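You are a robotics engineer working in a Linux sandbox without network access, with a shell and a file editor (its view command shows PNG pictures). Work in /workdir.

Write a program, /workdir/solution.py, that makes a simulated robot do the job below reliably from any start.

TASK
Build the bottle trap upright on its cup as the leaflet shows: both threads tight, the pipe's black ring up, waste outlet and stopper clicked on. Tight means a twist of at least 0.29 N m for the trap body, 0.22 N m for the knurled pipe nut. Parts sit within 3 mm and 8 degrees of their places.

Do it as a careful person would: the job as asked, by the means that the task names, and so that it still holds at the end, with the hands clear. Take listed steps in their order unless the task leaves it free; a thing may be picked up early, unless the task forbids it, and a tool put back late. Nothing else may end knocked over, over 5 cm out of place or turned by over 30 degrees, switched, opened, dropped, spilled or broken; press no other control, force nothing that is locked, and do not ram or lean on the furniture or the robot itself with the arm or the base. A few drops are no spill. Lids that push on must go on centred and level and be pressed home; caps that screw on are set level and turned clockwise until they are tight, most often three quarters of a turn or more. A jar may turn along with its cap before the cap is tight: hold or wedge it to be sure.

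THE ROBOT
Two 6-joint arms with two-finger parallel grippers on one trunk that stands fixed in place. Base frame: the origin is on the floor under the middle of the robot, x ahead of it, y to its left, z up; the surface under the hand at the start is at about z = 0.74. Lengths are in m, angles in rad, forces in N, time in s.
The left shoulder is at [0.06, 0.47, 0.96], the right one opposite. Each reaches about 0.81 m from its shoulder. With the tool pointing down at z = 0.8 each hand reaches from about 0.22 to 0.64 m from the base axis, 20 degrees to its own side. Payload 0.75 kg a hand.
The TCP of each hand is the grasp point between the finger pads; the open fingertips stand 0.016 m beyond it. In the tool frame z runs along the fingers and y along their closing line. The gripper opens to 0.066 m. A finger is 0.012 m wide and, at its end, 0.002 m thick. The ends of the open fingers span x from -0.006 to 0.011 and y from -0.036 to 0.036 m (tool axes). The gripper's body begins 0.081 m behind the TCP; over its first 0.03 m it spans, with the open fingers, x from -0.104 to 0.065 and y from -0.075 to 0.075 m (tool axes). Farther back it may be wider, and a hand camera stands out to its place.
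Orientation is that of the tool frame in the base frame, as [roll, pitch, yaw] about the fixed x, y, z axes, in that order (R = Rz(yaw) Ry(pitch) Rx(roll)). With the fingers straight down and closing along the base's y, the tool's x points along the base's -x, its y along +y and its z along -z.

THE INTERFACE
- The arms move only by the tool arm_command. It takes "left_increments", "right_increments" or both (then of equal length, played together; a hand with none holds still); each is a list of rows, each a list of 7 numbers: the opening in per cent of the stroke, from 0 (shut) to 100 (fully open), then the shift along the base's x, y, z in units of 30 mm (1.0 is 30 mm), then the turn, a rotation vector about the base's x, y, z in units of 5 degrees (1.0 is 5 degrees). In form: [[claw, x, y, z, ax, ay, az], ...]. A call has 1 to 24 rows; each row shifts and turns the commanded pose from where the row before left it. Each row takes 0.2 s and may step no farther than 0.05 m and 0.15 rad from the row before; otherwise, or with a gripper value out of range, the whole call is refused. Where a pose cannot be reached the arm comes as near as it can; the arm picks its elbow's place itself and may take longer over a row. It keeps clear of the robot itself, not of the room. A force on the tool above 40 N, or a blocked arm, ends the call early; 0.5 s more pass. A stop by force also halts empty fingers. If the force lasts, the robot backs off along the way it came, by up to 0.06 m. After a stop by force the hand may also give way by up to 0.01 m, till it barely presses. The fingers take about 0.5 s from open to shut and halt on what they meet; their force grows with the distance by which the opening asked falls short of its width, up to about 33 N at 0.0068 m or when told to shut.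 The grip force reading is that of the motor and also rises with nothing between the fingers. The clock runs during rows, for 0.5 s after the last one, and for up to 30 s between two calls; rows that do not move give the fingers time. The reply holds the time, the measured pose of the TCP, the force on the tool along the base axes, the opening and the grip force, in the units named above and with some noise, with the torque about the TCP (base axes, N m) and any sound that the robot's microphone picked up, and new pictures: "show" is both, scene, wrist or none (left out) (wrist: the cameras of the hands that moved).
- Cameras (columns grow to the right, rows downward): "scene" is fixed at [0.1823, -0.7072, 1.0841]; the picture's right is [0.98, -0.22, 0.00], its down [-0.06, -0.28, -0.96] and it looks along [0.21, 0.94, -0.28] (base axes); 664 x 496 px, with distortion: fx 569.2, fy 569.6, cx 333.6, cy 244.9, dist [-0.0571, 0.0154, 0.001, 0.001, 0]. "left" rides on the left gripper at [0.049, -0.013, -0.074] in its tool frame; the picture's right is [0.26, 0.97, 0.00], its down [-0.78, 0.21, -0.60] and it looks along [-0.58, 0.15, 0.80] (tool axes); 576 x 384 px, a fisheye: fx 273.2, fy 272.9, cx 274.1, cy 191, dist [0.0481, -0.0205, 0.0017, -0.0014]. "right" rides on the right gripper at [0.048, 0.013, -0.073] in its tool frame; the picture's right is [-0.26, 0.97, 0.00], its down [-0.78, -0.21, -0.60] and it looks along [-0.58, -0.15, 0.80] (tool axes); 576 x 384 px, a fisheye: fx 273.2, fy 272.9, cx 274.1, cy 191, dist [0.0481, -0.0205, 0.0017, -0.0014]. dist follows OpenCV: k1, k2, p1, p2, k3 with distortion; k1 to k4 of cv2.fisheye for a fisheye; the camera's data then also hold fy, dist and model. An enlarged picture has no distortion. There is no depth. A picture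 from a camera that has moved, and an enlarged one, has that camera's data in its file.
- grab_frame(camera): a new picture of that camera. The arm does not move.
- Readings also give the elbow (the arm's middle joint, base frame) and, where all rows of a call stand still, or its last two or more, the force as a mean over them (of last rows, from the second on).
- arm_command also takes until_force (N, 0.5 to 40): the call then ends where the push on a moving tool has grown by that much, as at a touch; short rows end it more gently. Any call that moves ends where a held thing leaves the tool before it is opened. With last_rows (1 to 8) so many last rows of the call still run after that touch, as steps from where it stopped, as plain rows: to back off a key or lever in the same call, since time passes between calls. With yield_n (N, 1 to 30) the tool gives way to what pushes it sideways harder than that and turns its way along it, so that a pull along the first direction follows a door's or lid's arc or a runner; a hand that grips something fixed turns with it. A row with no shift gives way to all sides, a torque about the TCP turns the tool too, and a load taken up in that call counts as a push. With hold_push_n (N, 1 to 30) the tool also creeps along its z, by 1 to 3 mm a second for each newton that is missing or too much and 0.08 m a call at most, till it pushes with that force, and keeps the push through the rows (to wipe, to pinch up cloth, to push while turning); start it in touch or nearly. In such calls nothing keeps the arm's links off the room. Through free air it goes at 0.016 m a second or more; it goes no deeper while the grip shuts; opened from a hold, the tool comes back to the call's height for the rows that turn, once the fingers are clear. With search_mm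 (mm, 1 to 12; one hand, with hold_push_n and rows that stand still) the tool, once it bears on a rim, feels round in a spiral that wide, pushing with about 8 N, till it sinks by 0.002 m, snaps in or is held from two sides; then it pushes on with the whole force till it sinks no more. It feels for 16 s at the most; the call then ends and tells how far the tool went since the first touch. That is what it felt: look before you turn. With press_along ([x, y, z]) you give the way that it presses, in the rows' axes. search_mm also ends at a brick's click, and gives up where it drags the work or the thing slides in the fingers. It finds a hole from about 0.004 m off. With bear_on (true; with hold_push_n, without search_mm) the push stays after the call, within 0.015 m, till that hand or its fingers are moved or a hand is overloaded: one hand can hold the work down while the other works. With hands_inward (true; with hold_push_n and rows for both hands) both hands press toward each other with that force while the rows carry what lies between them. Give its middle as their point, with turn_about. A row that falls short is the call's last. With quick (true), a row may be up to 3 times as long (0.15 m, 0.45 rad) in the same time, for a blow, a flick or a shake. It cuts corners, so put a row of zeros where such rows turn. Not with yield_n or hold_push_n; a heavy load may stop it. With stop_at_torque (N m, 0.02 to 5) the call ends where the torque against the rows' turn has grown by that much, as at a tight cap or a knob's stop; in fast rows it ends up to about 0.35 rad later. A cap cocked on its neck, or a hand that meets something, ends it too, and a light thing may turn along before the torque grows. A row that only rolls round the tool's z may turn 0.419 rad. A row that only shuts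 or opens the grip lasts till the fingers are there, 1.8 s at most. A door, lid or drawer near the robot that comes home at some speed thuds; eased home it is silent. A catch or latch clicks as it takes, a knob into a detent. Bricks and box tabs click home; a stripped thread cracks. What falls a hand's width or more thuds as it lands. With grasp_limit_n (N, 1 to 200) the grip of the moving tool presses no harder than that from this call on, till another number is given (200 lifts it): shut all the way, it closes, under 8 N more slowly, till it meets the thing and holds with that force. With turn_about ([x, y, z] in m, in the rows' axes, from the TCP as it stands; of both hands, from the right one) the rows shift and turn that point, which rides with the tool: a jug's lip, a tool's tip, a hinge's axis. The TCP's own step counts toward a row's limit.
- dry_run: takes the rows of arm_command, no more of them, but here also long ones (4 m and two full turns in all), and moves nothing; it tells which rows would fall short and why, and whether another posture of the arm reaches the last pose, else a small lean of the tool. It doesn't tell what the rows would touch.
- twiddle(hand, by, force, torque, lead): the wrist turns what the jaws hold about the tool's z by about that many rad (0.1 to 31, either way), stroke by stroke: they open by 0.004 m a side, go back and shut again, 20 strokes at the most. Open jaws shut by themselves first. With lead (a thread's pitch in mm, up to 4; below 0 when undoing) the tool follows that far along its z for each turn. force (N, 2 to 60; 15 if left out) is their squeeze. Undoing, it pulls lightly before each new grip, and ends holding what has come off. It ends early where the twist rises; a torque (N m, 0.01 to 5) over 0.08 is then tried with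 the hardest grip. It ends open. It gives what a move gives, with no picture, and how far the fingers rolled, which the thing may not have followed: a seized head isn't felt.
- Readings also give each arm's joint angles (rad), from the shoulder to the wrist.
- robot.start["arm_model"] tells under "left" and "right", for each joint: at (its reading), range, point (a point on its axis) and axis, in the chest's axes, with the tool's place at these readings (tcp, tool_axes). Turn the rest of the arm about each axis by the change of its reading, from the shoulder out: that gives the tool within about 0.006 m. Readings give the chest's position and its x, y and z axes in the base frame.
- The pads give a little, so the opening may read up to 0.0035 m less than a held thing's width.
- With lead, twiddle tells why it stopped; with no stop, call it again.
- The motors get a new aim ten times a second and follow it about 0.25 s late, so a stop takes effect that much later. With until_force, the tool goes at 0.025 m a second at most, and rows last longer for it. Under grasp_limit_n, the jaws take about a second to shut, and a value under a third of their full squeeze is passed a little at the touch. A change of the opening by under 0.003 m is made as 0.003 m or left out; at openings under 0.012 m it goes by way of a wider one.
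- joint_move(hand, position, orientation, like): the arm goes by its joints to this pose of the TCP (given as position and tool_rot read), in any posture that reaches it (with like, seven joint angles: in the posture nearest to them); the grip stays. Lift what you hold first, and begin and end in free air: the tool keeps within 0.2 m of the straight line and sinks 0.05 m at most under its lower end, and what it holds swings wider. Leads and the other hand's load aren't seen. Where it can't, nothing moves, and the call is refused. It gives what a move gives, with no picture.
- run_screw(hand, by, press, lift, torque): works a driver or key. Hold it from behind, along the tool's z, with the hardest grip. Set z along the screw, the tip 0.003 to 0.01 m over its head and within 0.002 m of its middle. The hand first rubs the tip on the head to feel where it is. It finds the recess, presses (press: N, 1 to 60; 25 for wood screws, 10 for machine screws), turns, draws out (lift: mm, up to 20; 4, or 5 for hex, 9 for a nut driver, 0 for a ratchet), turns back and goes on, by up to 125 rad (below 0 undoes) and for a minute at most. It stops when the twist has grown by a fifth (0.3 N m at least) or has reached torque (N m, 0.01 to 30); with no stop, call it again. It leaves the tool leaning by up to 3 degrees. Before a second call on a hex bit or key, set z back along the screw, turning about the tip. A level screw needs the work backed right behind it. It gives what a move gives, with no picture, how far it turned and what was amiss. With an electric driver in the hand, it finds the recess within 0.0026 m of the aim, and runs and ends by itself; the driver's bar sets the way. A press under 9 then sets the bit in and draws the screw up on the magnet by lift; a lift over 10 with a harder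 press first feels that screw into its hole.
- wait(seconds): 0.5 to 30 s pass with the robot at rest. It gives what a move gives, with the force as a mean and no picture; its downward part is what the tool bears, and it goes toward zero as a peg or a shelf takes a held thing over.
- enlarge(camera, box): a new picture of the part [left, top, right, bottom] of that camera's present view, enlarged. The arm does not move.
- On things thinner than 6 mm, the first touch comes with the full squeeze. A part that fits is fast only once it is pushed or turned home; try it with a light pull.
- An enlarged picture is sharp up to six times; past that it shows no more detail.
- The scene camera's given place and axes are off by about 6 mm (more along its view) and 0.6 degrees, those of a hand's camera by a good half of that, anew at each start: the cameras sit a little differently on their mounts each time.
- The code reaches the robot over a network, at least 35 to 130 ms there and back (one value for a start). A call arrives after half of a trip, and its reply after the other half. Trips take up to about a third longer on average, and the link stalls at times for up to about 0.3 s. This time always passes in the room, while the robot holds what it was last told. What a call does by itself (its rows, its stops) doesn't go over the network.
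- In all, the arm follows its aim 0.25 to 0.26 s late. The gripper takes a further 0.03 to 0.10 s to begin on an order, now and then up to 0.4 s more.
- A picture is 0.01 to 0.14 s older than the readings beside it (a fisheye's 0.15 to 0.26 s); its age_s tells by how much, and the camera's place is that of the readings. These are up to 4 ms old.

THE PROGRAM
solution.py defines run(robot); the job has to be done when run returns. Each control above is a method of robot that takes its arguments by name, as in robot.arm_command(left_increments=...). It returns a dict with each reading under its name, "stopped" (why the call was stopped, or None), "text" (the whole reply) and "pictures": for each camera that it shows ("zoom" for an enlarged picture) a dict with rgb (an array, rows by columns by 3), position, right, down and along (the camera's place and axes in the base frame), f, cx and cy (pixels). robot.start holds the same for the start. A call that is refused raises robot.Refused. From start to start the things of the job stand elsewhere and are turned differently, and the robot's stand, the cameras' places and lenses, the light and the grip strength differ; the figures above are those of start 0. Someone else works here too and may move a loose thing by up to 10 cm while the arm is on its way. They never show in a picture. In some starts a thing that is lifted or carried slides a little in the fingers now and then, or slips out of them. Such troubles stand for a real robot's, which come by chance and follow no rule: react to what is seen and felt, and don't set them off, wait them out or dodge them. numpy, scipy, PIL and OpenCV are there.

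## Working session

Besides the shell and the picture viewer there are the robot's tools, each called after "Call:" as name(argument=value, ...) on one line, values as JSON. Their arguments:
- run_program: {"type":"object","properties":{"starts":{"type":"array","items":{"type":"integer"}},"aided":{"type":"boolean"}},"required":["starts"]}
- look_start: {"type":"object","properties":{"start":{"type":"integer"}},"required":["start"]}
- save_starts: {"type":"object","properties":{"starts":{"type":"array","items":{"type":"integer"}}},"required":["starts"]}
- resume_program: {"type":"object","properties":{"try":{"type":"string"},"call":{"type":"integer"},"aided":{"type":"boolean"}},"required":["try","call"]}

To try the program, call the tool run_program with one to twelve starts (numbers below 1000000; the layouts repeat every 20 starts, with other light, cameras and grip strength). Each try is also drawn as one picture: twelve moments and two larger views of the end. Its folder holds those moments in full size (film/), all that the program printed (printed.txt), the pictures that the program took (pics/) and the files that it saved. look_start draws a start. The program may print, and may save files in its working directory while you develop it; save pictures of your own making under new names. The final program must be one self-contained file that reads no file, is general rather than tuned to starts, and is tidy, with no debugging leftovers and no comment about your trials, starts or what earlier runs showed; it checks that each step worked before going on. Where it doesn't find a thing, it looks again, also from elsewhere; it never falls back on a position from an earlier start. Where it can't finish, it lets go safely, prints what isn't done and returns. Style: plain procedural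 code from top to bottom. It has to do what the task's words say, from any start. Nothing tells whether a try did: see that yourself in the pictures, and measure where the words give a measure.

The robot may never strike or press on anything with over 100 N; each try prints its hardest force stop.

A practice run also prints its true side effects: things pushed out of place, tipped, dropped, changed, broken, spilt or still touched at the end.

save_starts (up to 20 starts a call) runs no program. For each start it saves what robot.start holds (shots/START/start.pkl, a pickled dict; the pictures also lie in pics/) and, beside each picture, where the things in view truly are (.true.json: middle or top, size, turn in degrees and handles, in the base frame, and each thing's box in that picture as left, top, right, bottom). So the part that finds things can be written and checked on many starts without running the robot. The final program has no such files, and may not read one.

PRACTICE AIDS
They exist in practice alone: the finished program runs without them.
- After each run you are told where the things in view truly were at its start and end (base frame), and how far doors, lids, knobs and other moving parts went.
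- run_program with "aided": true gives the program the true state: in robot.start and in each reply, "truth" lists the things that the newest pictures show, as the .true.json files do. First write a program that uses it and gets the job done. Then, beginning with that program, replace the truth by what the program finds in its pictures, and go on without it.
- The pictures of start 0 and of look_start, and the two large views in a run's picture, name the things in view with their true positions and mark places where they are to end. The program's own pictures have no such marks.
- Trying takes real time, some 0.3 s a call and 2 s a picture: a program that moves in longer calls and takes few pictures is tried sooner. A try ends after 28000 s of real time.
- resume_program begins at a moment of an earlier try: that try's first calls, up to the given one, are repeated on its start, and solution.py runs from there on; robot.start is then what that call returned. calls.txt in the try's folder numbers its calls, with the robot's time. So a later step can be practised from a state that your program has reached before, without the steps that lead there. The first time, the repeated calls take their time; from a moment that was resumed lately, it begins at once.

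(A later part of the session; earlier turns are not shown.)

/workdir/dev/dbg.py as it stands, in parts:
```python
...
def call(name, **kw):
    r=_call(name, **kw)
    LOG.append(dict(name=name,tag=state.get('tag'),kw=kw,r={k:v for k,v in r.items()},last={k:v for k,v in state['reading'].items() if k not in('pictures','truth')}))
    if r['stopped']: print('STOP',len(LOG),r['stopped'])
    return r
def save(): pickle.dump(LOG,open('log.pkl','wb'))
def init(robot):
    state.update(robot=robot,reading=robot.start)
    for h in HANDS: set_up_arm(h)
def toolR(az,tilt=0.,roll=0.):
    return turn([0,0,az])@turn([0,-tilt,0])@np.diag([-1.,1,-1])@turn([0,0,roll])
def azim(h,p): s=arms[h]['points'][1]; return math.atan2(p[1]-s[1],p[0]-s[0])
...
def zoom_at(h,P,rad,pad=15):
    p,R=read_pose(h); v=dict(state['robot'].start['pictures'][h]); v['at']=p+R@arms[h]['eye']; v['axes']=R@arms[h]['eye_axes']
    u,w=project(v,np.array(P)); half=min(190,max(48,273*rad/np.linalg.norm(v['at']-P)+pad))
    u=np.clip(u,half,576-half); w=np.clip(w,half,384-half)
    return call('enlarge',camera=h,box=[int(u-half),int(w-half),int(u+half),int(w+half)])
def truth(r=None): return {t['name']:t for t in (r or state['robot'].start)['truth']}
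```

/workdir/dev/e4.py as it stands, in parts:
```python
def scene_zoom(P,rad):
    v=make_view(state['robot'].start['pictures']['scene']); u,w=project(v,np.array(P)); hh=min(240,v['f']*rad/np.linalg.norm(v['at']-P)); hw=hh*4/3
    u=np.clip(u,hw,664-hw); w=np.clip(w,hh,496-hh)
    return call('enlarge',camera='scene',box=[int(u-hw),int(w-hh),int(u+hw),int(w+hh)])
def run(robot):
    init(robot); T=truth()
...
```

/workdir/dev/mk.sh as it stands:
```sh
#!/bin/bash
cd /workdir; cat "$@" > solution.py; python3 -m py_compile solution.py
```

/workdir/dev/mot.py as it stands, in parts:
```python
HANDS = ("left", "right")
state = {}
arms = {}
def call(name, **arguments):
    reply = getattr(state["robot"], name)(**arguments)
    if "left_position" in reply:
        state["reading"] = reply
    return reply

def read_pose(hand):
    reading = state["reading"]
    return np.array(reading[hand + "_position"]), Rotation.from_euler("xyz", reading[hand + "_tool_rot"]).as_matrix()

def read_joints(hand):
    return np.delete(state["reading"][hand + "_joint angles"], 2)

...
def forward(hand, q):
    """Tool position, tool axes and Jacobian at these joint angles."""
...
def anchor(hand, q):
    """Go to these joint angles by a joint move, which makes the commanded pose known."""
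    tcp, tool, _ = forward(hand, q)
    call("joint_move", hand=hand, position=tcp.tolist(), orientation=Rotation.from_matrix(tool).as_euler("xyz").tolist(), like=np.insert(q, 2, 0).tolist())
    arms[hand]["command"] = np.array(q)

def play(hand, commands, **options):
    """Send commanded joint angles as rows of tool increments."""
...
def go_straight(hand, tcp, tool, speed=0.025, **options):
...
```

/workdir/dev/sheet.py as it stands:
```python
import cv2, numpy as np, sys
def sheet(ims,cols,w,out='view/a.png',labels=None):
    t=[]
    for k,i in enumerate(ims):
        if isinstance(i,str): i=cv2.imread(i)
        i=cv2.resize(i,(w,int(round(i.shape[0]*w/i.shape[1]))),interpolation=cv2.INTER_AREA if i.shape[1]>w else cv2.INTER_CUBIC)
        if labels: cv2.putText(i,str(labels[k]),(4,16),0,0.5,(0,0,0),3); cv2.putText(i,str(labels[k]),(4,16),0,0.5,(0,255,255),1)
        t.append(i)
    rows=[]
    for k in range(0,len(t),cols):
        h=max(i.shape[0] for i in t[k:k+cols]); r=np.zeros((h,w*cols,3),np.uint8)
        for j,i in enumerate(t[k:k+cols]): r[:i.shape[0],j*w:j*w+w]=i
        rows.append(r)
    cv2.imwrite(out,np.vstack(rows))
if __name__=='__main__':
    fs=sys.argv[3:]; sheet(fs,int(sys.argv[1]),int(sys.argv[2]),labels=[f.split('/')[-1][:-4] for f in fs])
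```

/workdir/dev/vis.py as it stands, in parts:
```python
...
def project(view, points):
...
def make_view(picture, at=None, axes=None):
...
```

View /workdir/view/a.png

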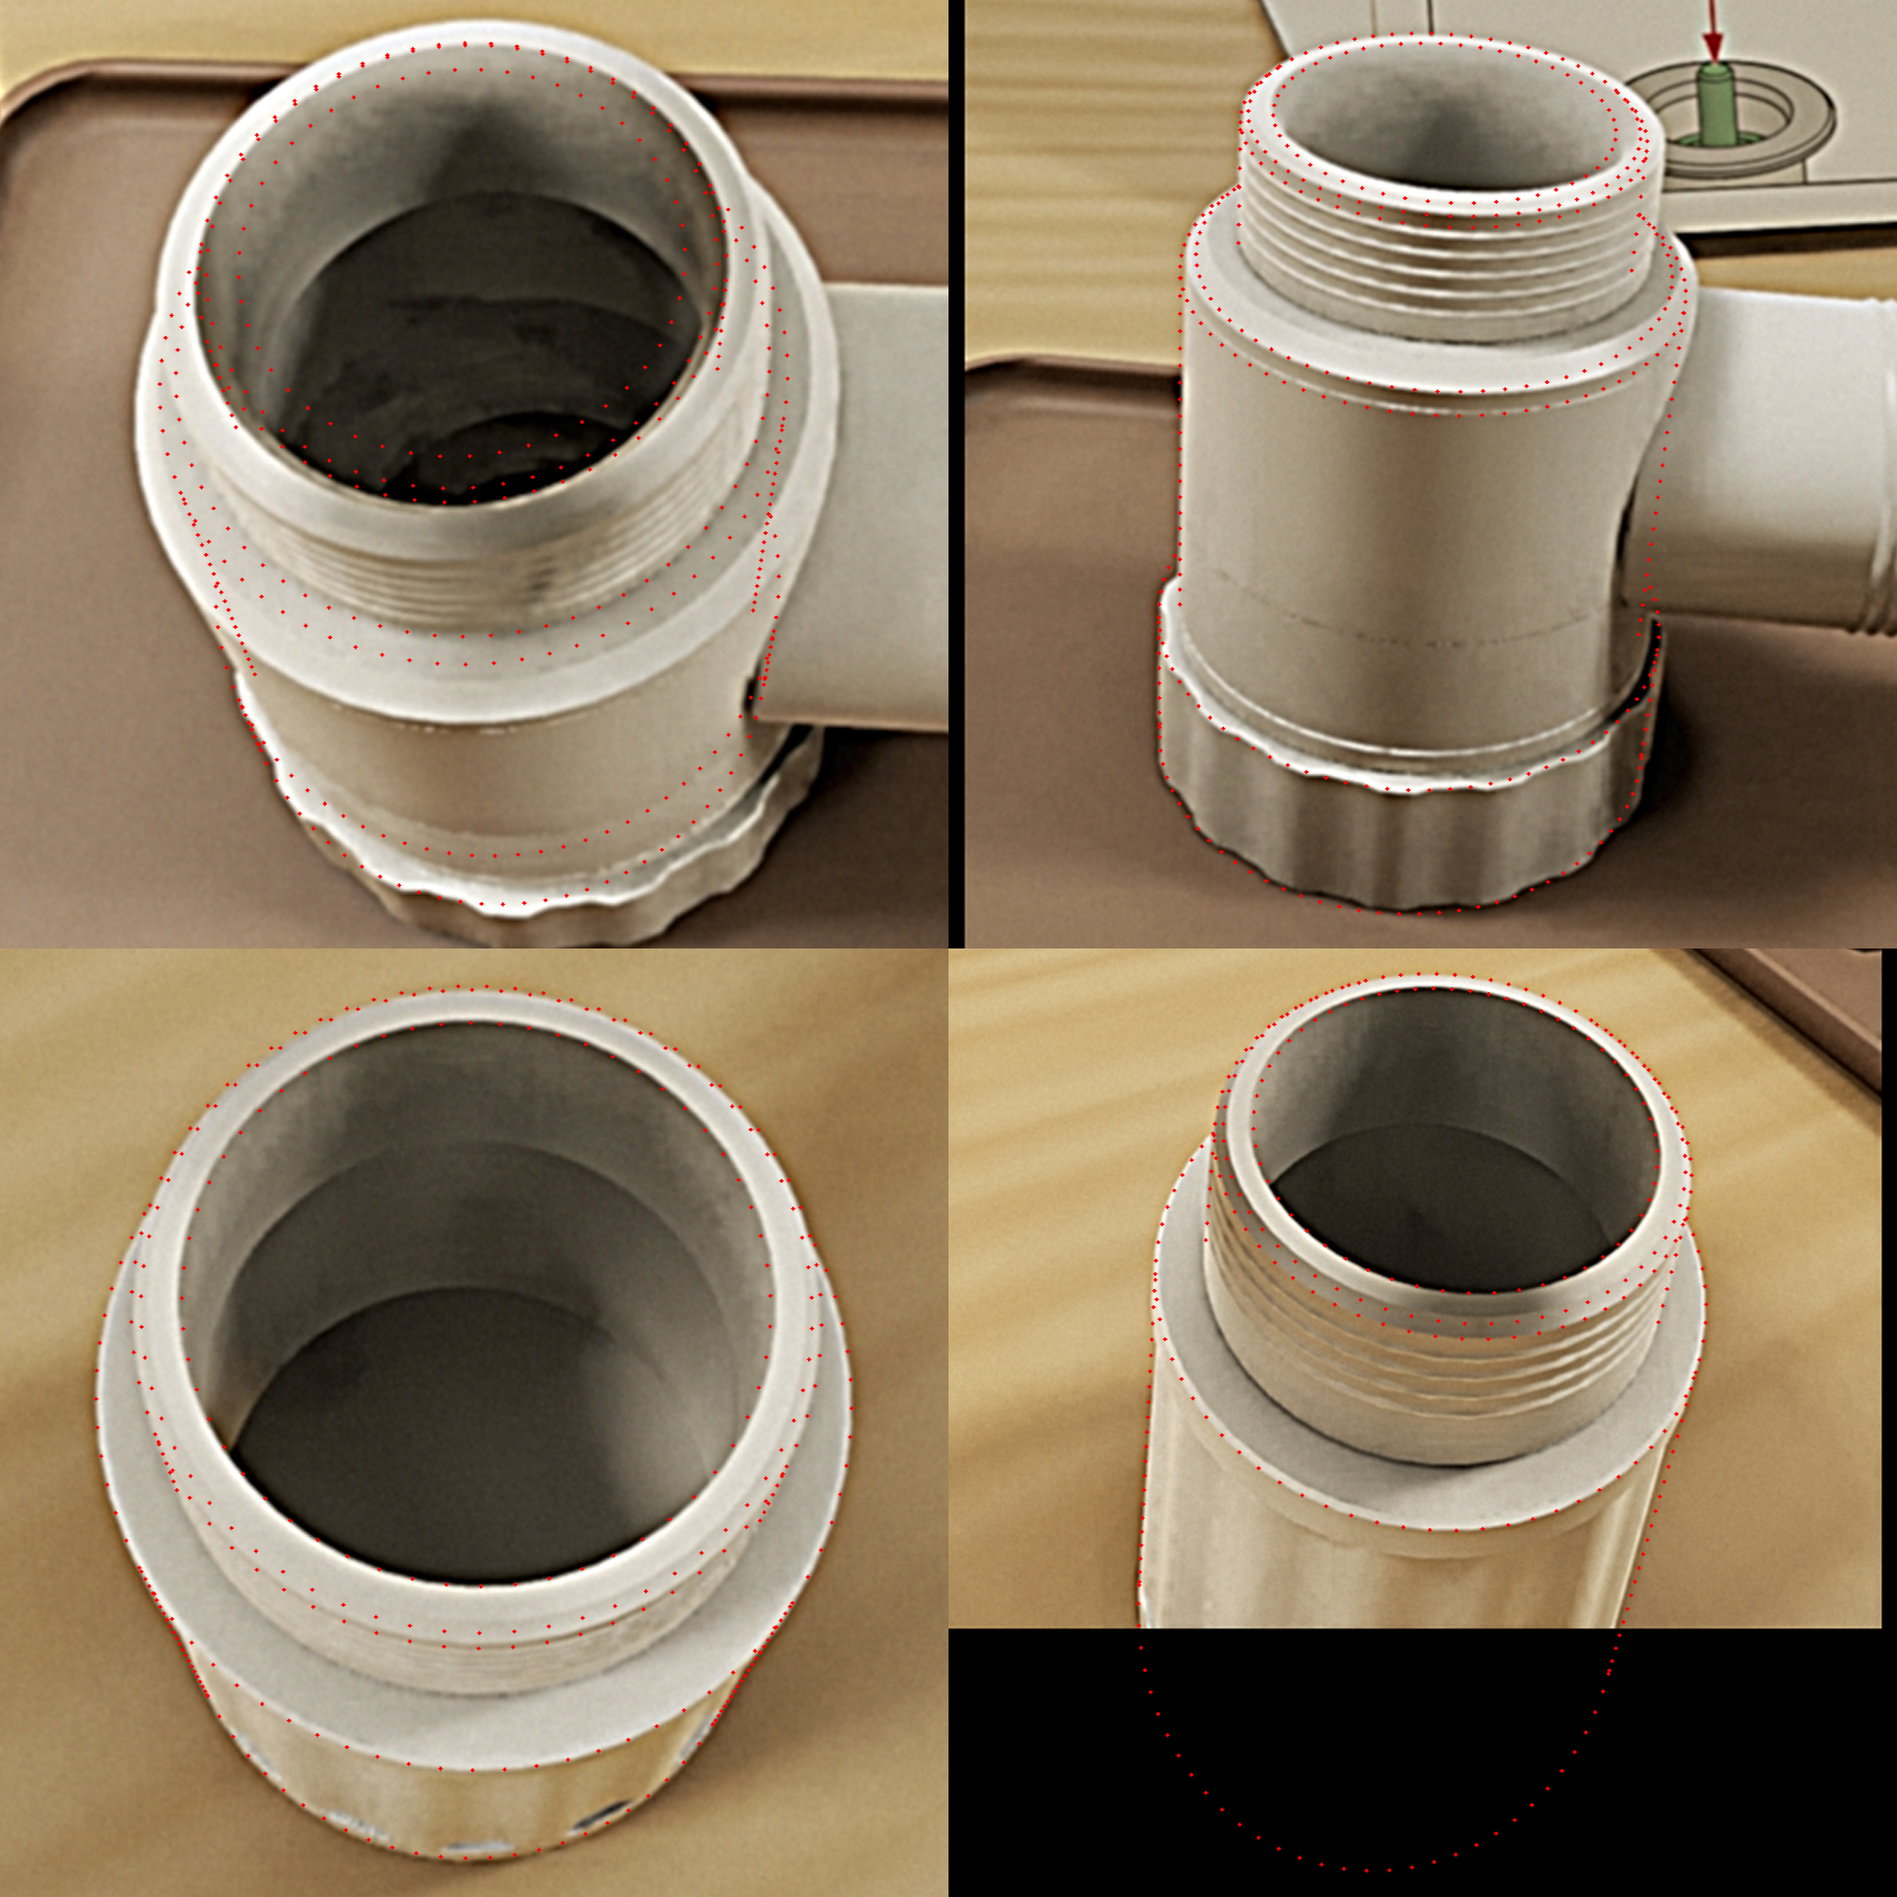

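```bash
cd /workdir; python3 - <<'EOF'
s=open('dev/dbg.py').read()
s=s.replace("last={k:v","cmd={h:arms[h].get('command') for h in arms},last={k:v")
s+='''def scene_zoom(P,rad):
    v=make_view(state['robot'].start['pictures']['scene']); u,w=project(v,np.array(P)); hh=min(240,max(41,v['f']*rad/np.linalg.norm(v['at']-P))); hw=hh*4/3
    u=np.clip(u,hw,664-hw); w=np.clip(w,hh,496-hh)
    return call('enlarge',camera='scene',box=[int(u-hw),int(w-hh),int(u+hw),int(w+hh)])
'''
open('dev/dbg.py','w').write(s)
EOF
cat > dev/e5.py <<'EOF'
def run(robot):
    init(robot); T=truth()
    for h in HANDS: anchor(h,read_joints(h))
    for n,t in T.items():
        if 'tray' in n or 'leaflet' in n: continue
        state['tag']='view '+n; scene_zoom(np.array(t['centre']),max(t['size'][1:])/2+0.025)
    for h,names in (('right',('knurled pipe nut','hair sieve','mushroom stopper','waste outlet','inlet pipe')),('left',('trap cup','trap body','pipe washer','cup seal'))):
        for n in names:
            t=T[n]; c=np.array(t['centre']); top=np.r_[c[:2],t['foot_top_z'][1]]; az=azim(h,c)
            for tilt,up in ((0,0.1),(0,0.03),(0.3,0.035),(0.6,0.04),(0.6,0.075)):
                if n=='cup seal' and tilt>0.4: continue
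                if n in('waste outlet',) and up<0.06: up=0.08
                R=toolR(az,tilt); p=top-R[:,2]*up
                go_straight(h,p,R,speed=0.035); state['tag']='view '+n
                r=zoom_at(h,c,max(t['size'][1:])/2+0.012); state['tag']=None
            go_straight(h,np.r_[read_pose(h)[0][:2],0.93],toolR(az),speed=0.035)
        if h=='right':
            pk=np.array([0.3,-0.35,1.0]); go_straight('right',pk,toolR(azim('right',pk)))
    h='left'; arms[h]['opening']=0.0; p=np.array([0.33,0.11,0.85]); R=toolR(azim(h,p))
    go_straight(h,p,R); p[2]=0.775; go_straight(h,p,R); p[2]=0.750; go_straight(h,p,R,speed=0.004)
    c0=arms[h]['command'].copy(); J=forward(h,read_joints(h))[2]; kp=np.array([43,130,130,10,37,10.])
    for f in (0,4,8,12,16,20,24,28,20,10,0,-4):
        state['tag']='press'; r=play(h,[c0+J[2]*-f/kp]*4)
        print(f,(read_joints(h)-arms[h]['command'])*1e3,read_pose(h)[0]*1e3,r['left_force'],r['left_moment'])
        if r['stopped']: break
    print(J); print(r['text'])
    p[2]=0.85; go_straight(h,p,R)
    save()
EOF
dev/mk.sh dev/vis.py dev/mot.py dev/dbg.py dev/e5.py
```

```text
(no output)
```

Call:
run_program(starts=[0], aided=true)

```text
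start 0: the program ran to its end; ended at 125 s after 115 calls; force stops 1, the hardest at 42 N; side effects: none; picture: runs/007_start0/film.png
truly, at the start (base frame, m): trap cup middle [0.449, 0.11, 0.77], turned -66.0 degrees; cup seal middle [0.343, 0.283, 0.755], turned -103.0 degrees; inlet pipe middle [0.486, -0.089, 0.795], turned -78.0 degrees; pipe washer middle [0.409, 0.35, 0.756], turned -103.0 degrees; hair sieve middle [0.403, -0.108, 0.762], turned -78.0 degrees; trap body middle [0.51, 0.297, 0.783], turned -103.0 degrees; knurled pipe nut middle [0.32, -0.126, 0.755], turned -78.0 degrees; waste outlet middle [0.46, -0.182, 0.765], turned -78.0 degrees; mushroom stopper middle [0.368, -0.203, 0.755], turned -78.0 degrees; brown waste tray middle [0.407, -0.148, 0.745], turned -78.0 degrees; brown trap tray middle [0.434, 0.303, 0.746], turned -103.0 degrees; bottle trap leaflet middle [0.741, 0.095, 0.873], turned -85.0 degrees
truly, at the end (base frame, m): trap cup middle [0.449, 0.11, 0.77], turned -66.0 degrees; cup seal middle [0.343, 0.283, 0.755], turned -103.0 degrees; inlet pipe middle [0.486, -0.089, 0.795], turned -78.0 degrees; pipe washer middle [0.409, 0.35, 0.756], turned -103.0 degrees; hair sieve middle [0.403, -0.108, 0.762], turned -78.0 degrees; trap body middle [0.51, 0.297, 0.783], turned -103.0 degrees; knurled pipe nut middle [0.32, -0.126, 0.755], turned -78.0 degrees; waste outlet middle [0.46, -0.182, 0.765], turned -78.0 degrees; mushroom stopper middle [0.368, -0.203, 0.755], turned -78.0 degrees; brown trap tray middle [0.434, 0.303, 0.746], turned -103.0 degrees; brown waste tray middle [0.407, -0.148, 0.745], turned -78.0 degrees; bottle trap leaflet middle [0.741, 0.095, 0.873], turned -85.0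 degrees
0 [ 3.67 -5.93  8.08  0.95 15.5  -3.74] [330.1 109.2 756.5] [-8.7, 10.0, 15.2] [0.01, -0.02, -0.11]
4 [  3.67 -17.79   1.31   1.27  15.45  -3.74] [330.1 109.2 756.3] [-7.8, 10.5, 25.5] [0.08, 0.04, -0.06]
8 [  3.67 -31.66  -5.45   1.6   15.4   -3.74] [330.1 109.2 756.2] [-6.0, 7.2, 29.4] [-0.05, 0.04, -0.03]
STOP 114 stopped in row 4 (left hand): the force on the tool passed its limit at 42 N (the readings are from after the stop); the commanded pose is now the measured one
12 [  1.67 -47.52 -12.22   1.92  11.35  -9.74] [331.5 109.  757.1] [1.3, -1.9, 0.1] [0.1, 0.07, -0.05]
[[-0.36 -0.12 -0.24 -0.12 -0.12  0.  ]
 [-0.27  0.16  0.32 -0.09  0.16  0.  ]
 [-0.   -0.45 -0.22  0.   -0.   -0.  ]
 [ 0.    0.8   0.8  -0.44  0.8   0.  ]
 [ 0.    0.6   0.6   0.58  0.61  0.  ]
 [-1.    0.   -0.    0.68 -0.01  1.  ]]
t: 122.6
left_position: [0.3315, 0.109, 0.7571]
left_tool_rot: [-3.136, 0.007, 2.208]
left_force: [1.3, -1.9, 0.1]
left_mean force: [-5.68, 6.43, 36.58]
left_moment: [0.1, 0.07, -0.05]
left_finger_gap: 0.0
left_grasp_force: 0.1
left_joint angles: [0.923, 0.658, 0.0, 1.662, 0.007, 0.815, -0.016]
left_elbow: [0.1991, 0.286, 1.1608]
right_position: [0.2987, -0.3521, 1.004]
right_tool_rot: [-3.141, 0.004, -2.68]
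right_force: [1.4, 0.2, 0.0]
right_mean force: [0.17, 0.11, -0.25]
right_moment: [0.03, -0.03, 0.02]
right_finger_gap: 0.066
right_grasp_force: 0.1
right_joint angles: [0.459, -0.288, 0.0, 2.063, 0.0, 1.363, -0.003]
right_elbow: [0.0351, -0.4821, 1.265]
left joints allow a turn about the tool's z of: [2.967, -2.967]
chest position: [-0.0002, 0.0001, 0.9599]
chest axes: [[1.0, 0.0, 0.0], [0.0, 1.0, 0.0], [0.0, 0.0, 1.0]]
stops so far: 1, the hardest at 42 N
stopped in row 4 (left hand): the force on the tool passed its limit at 42 N (the readings are from after the stop); the commanded pose is now the measured one
```

```bash
cd /workdir; python3 dev/sheet.py 3 664 $(ls runs/007_start0/pics/*_zoom.png | head -9)
```

```text
(no output)
```

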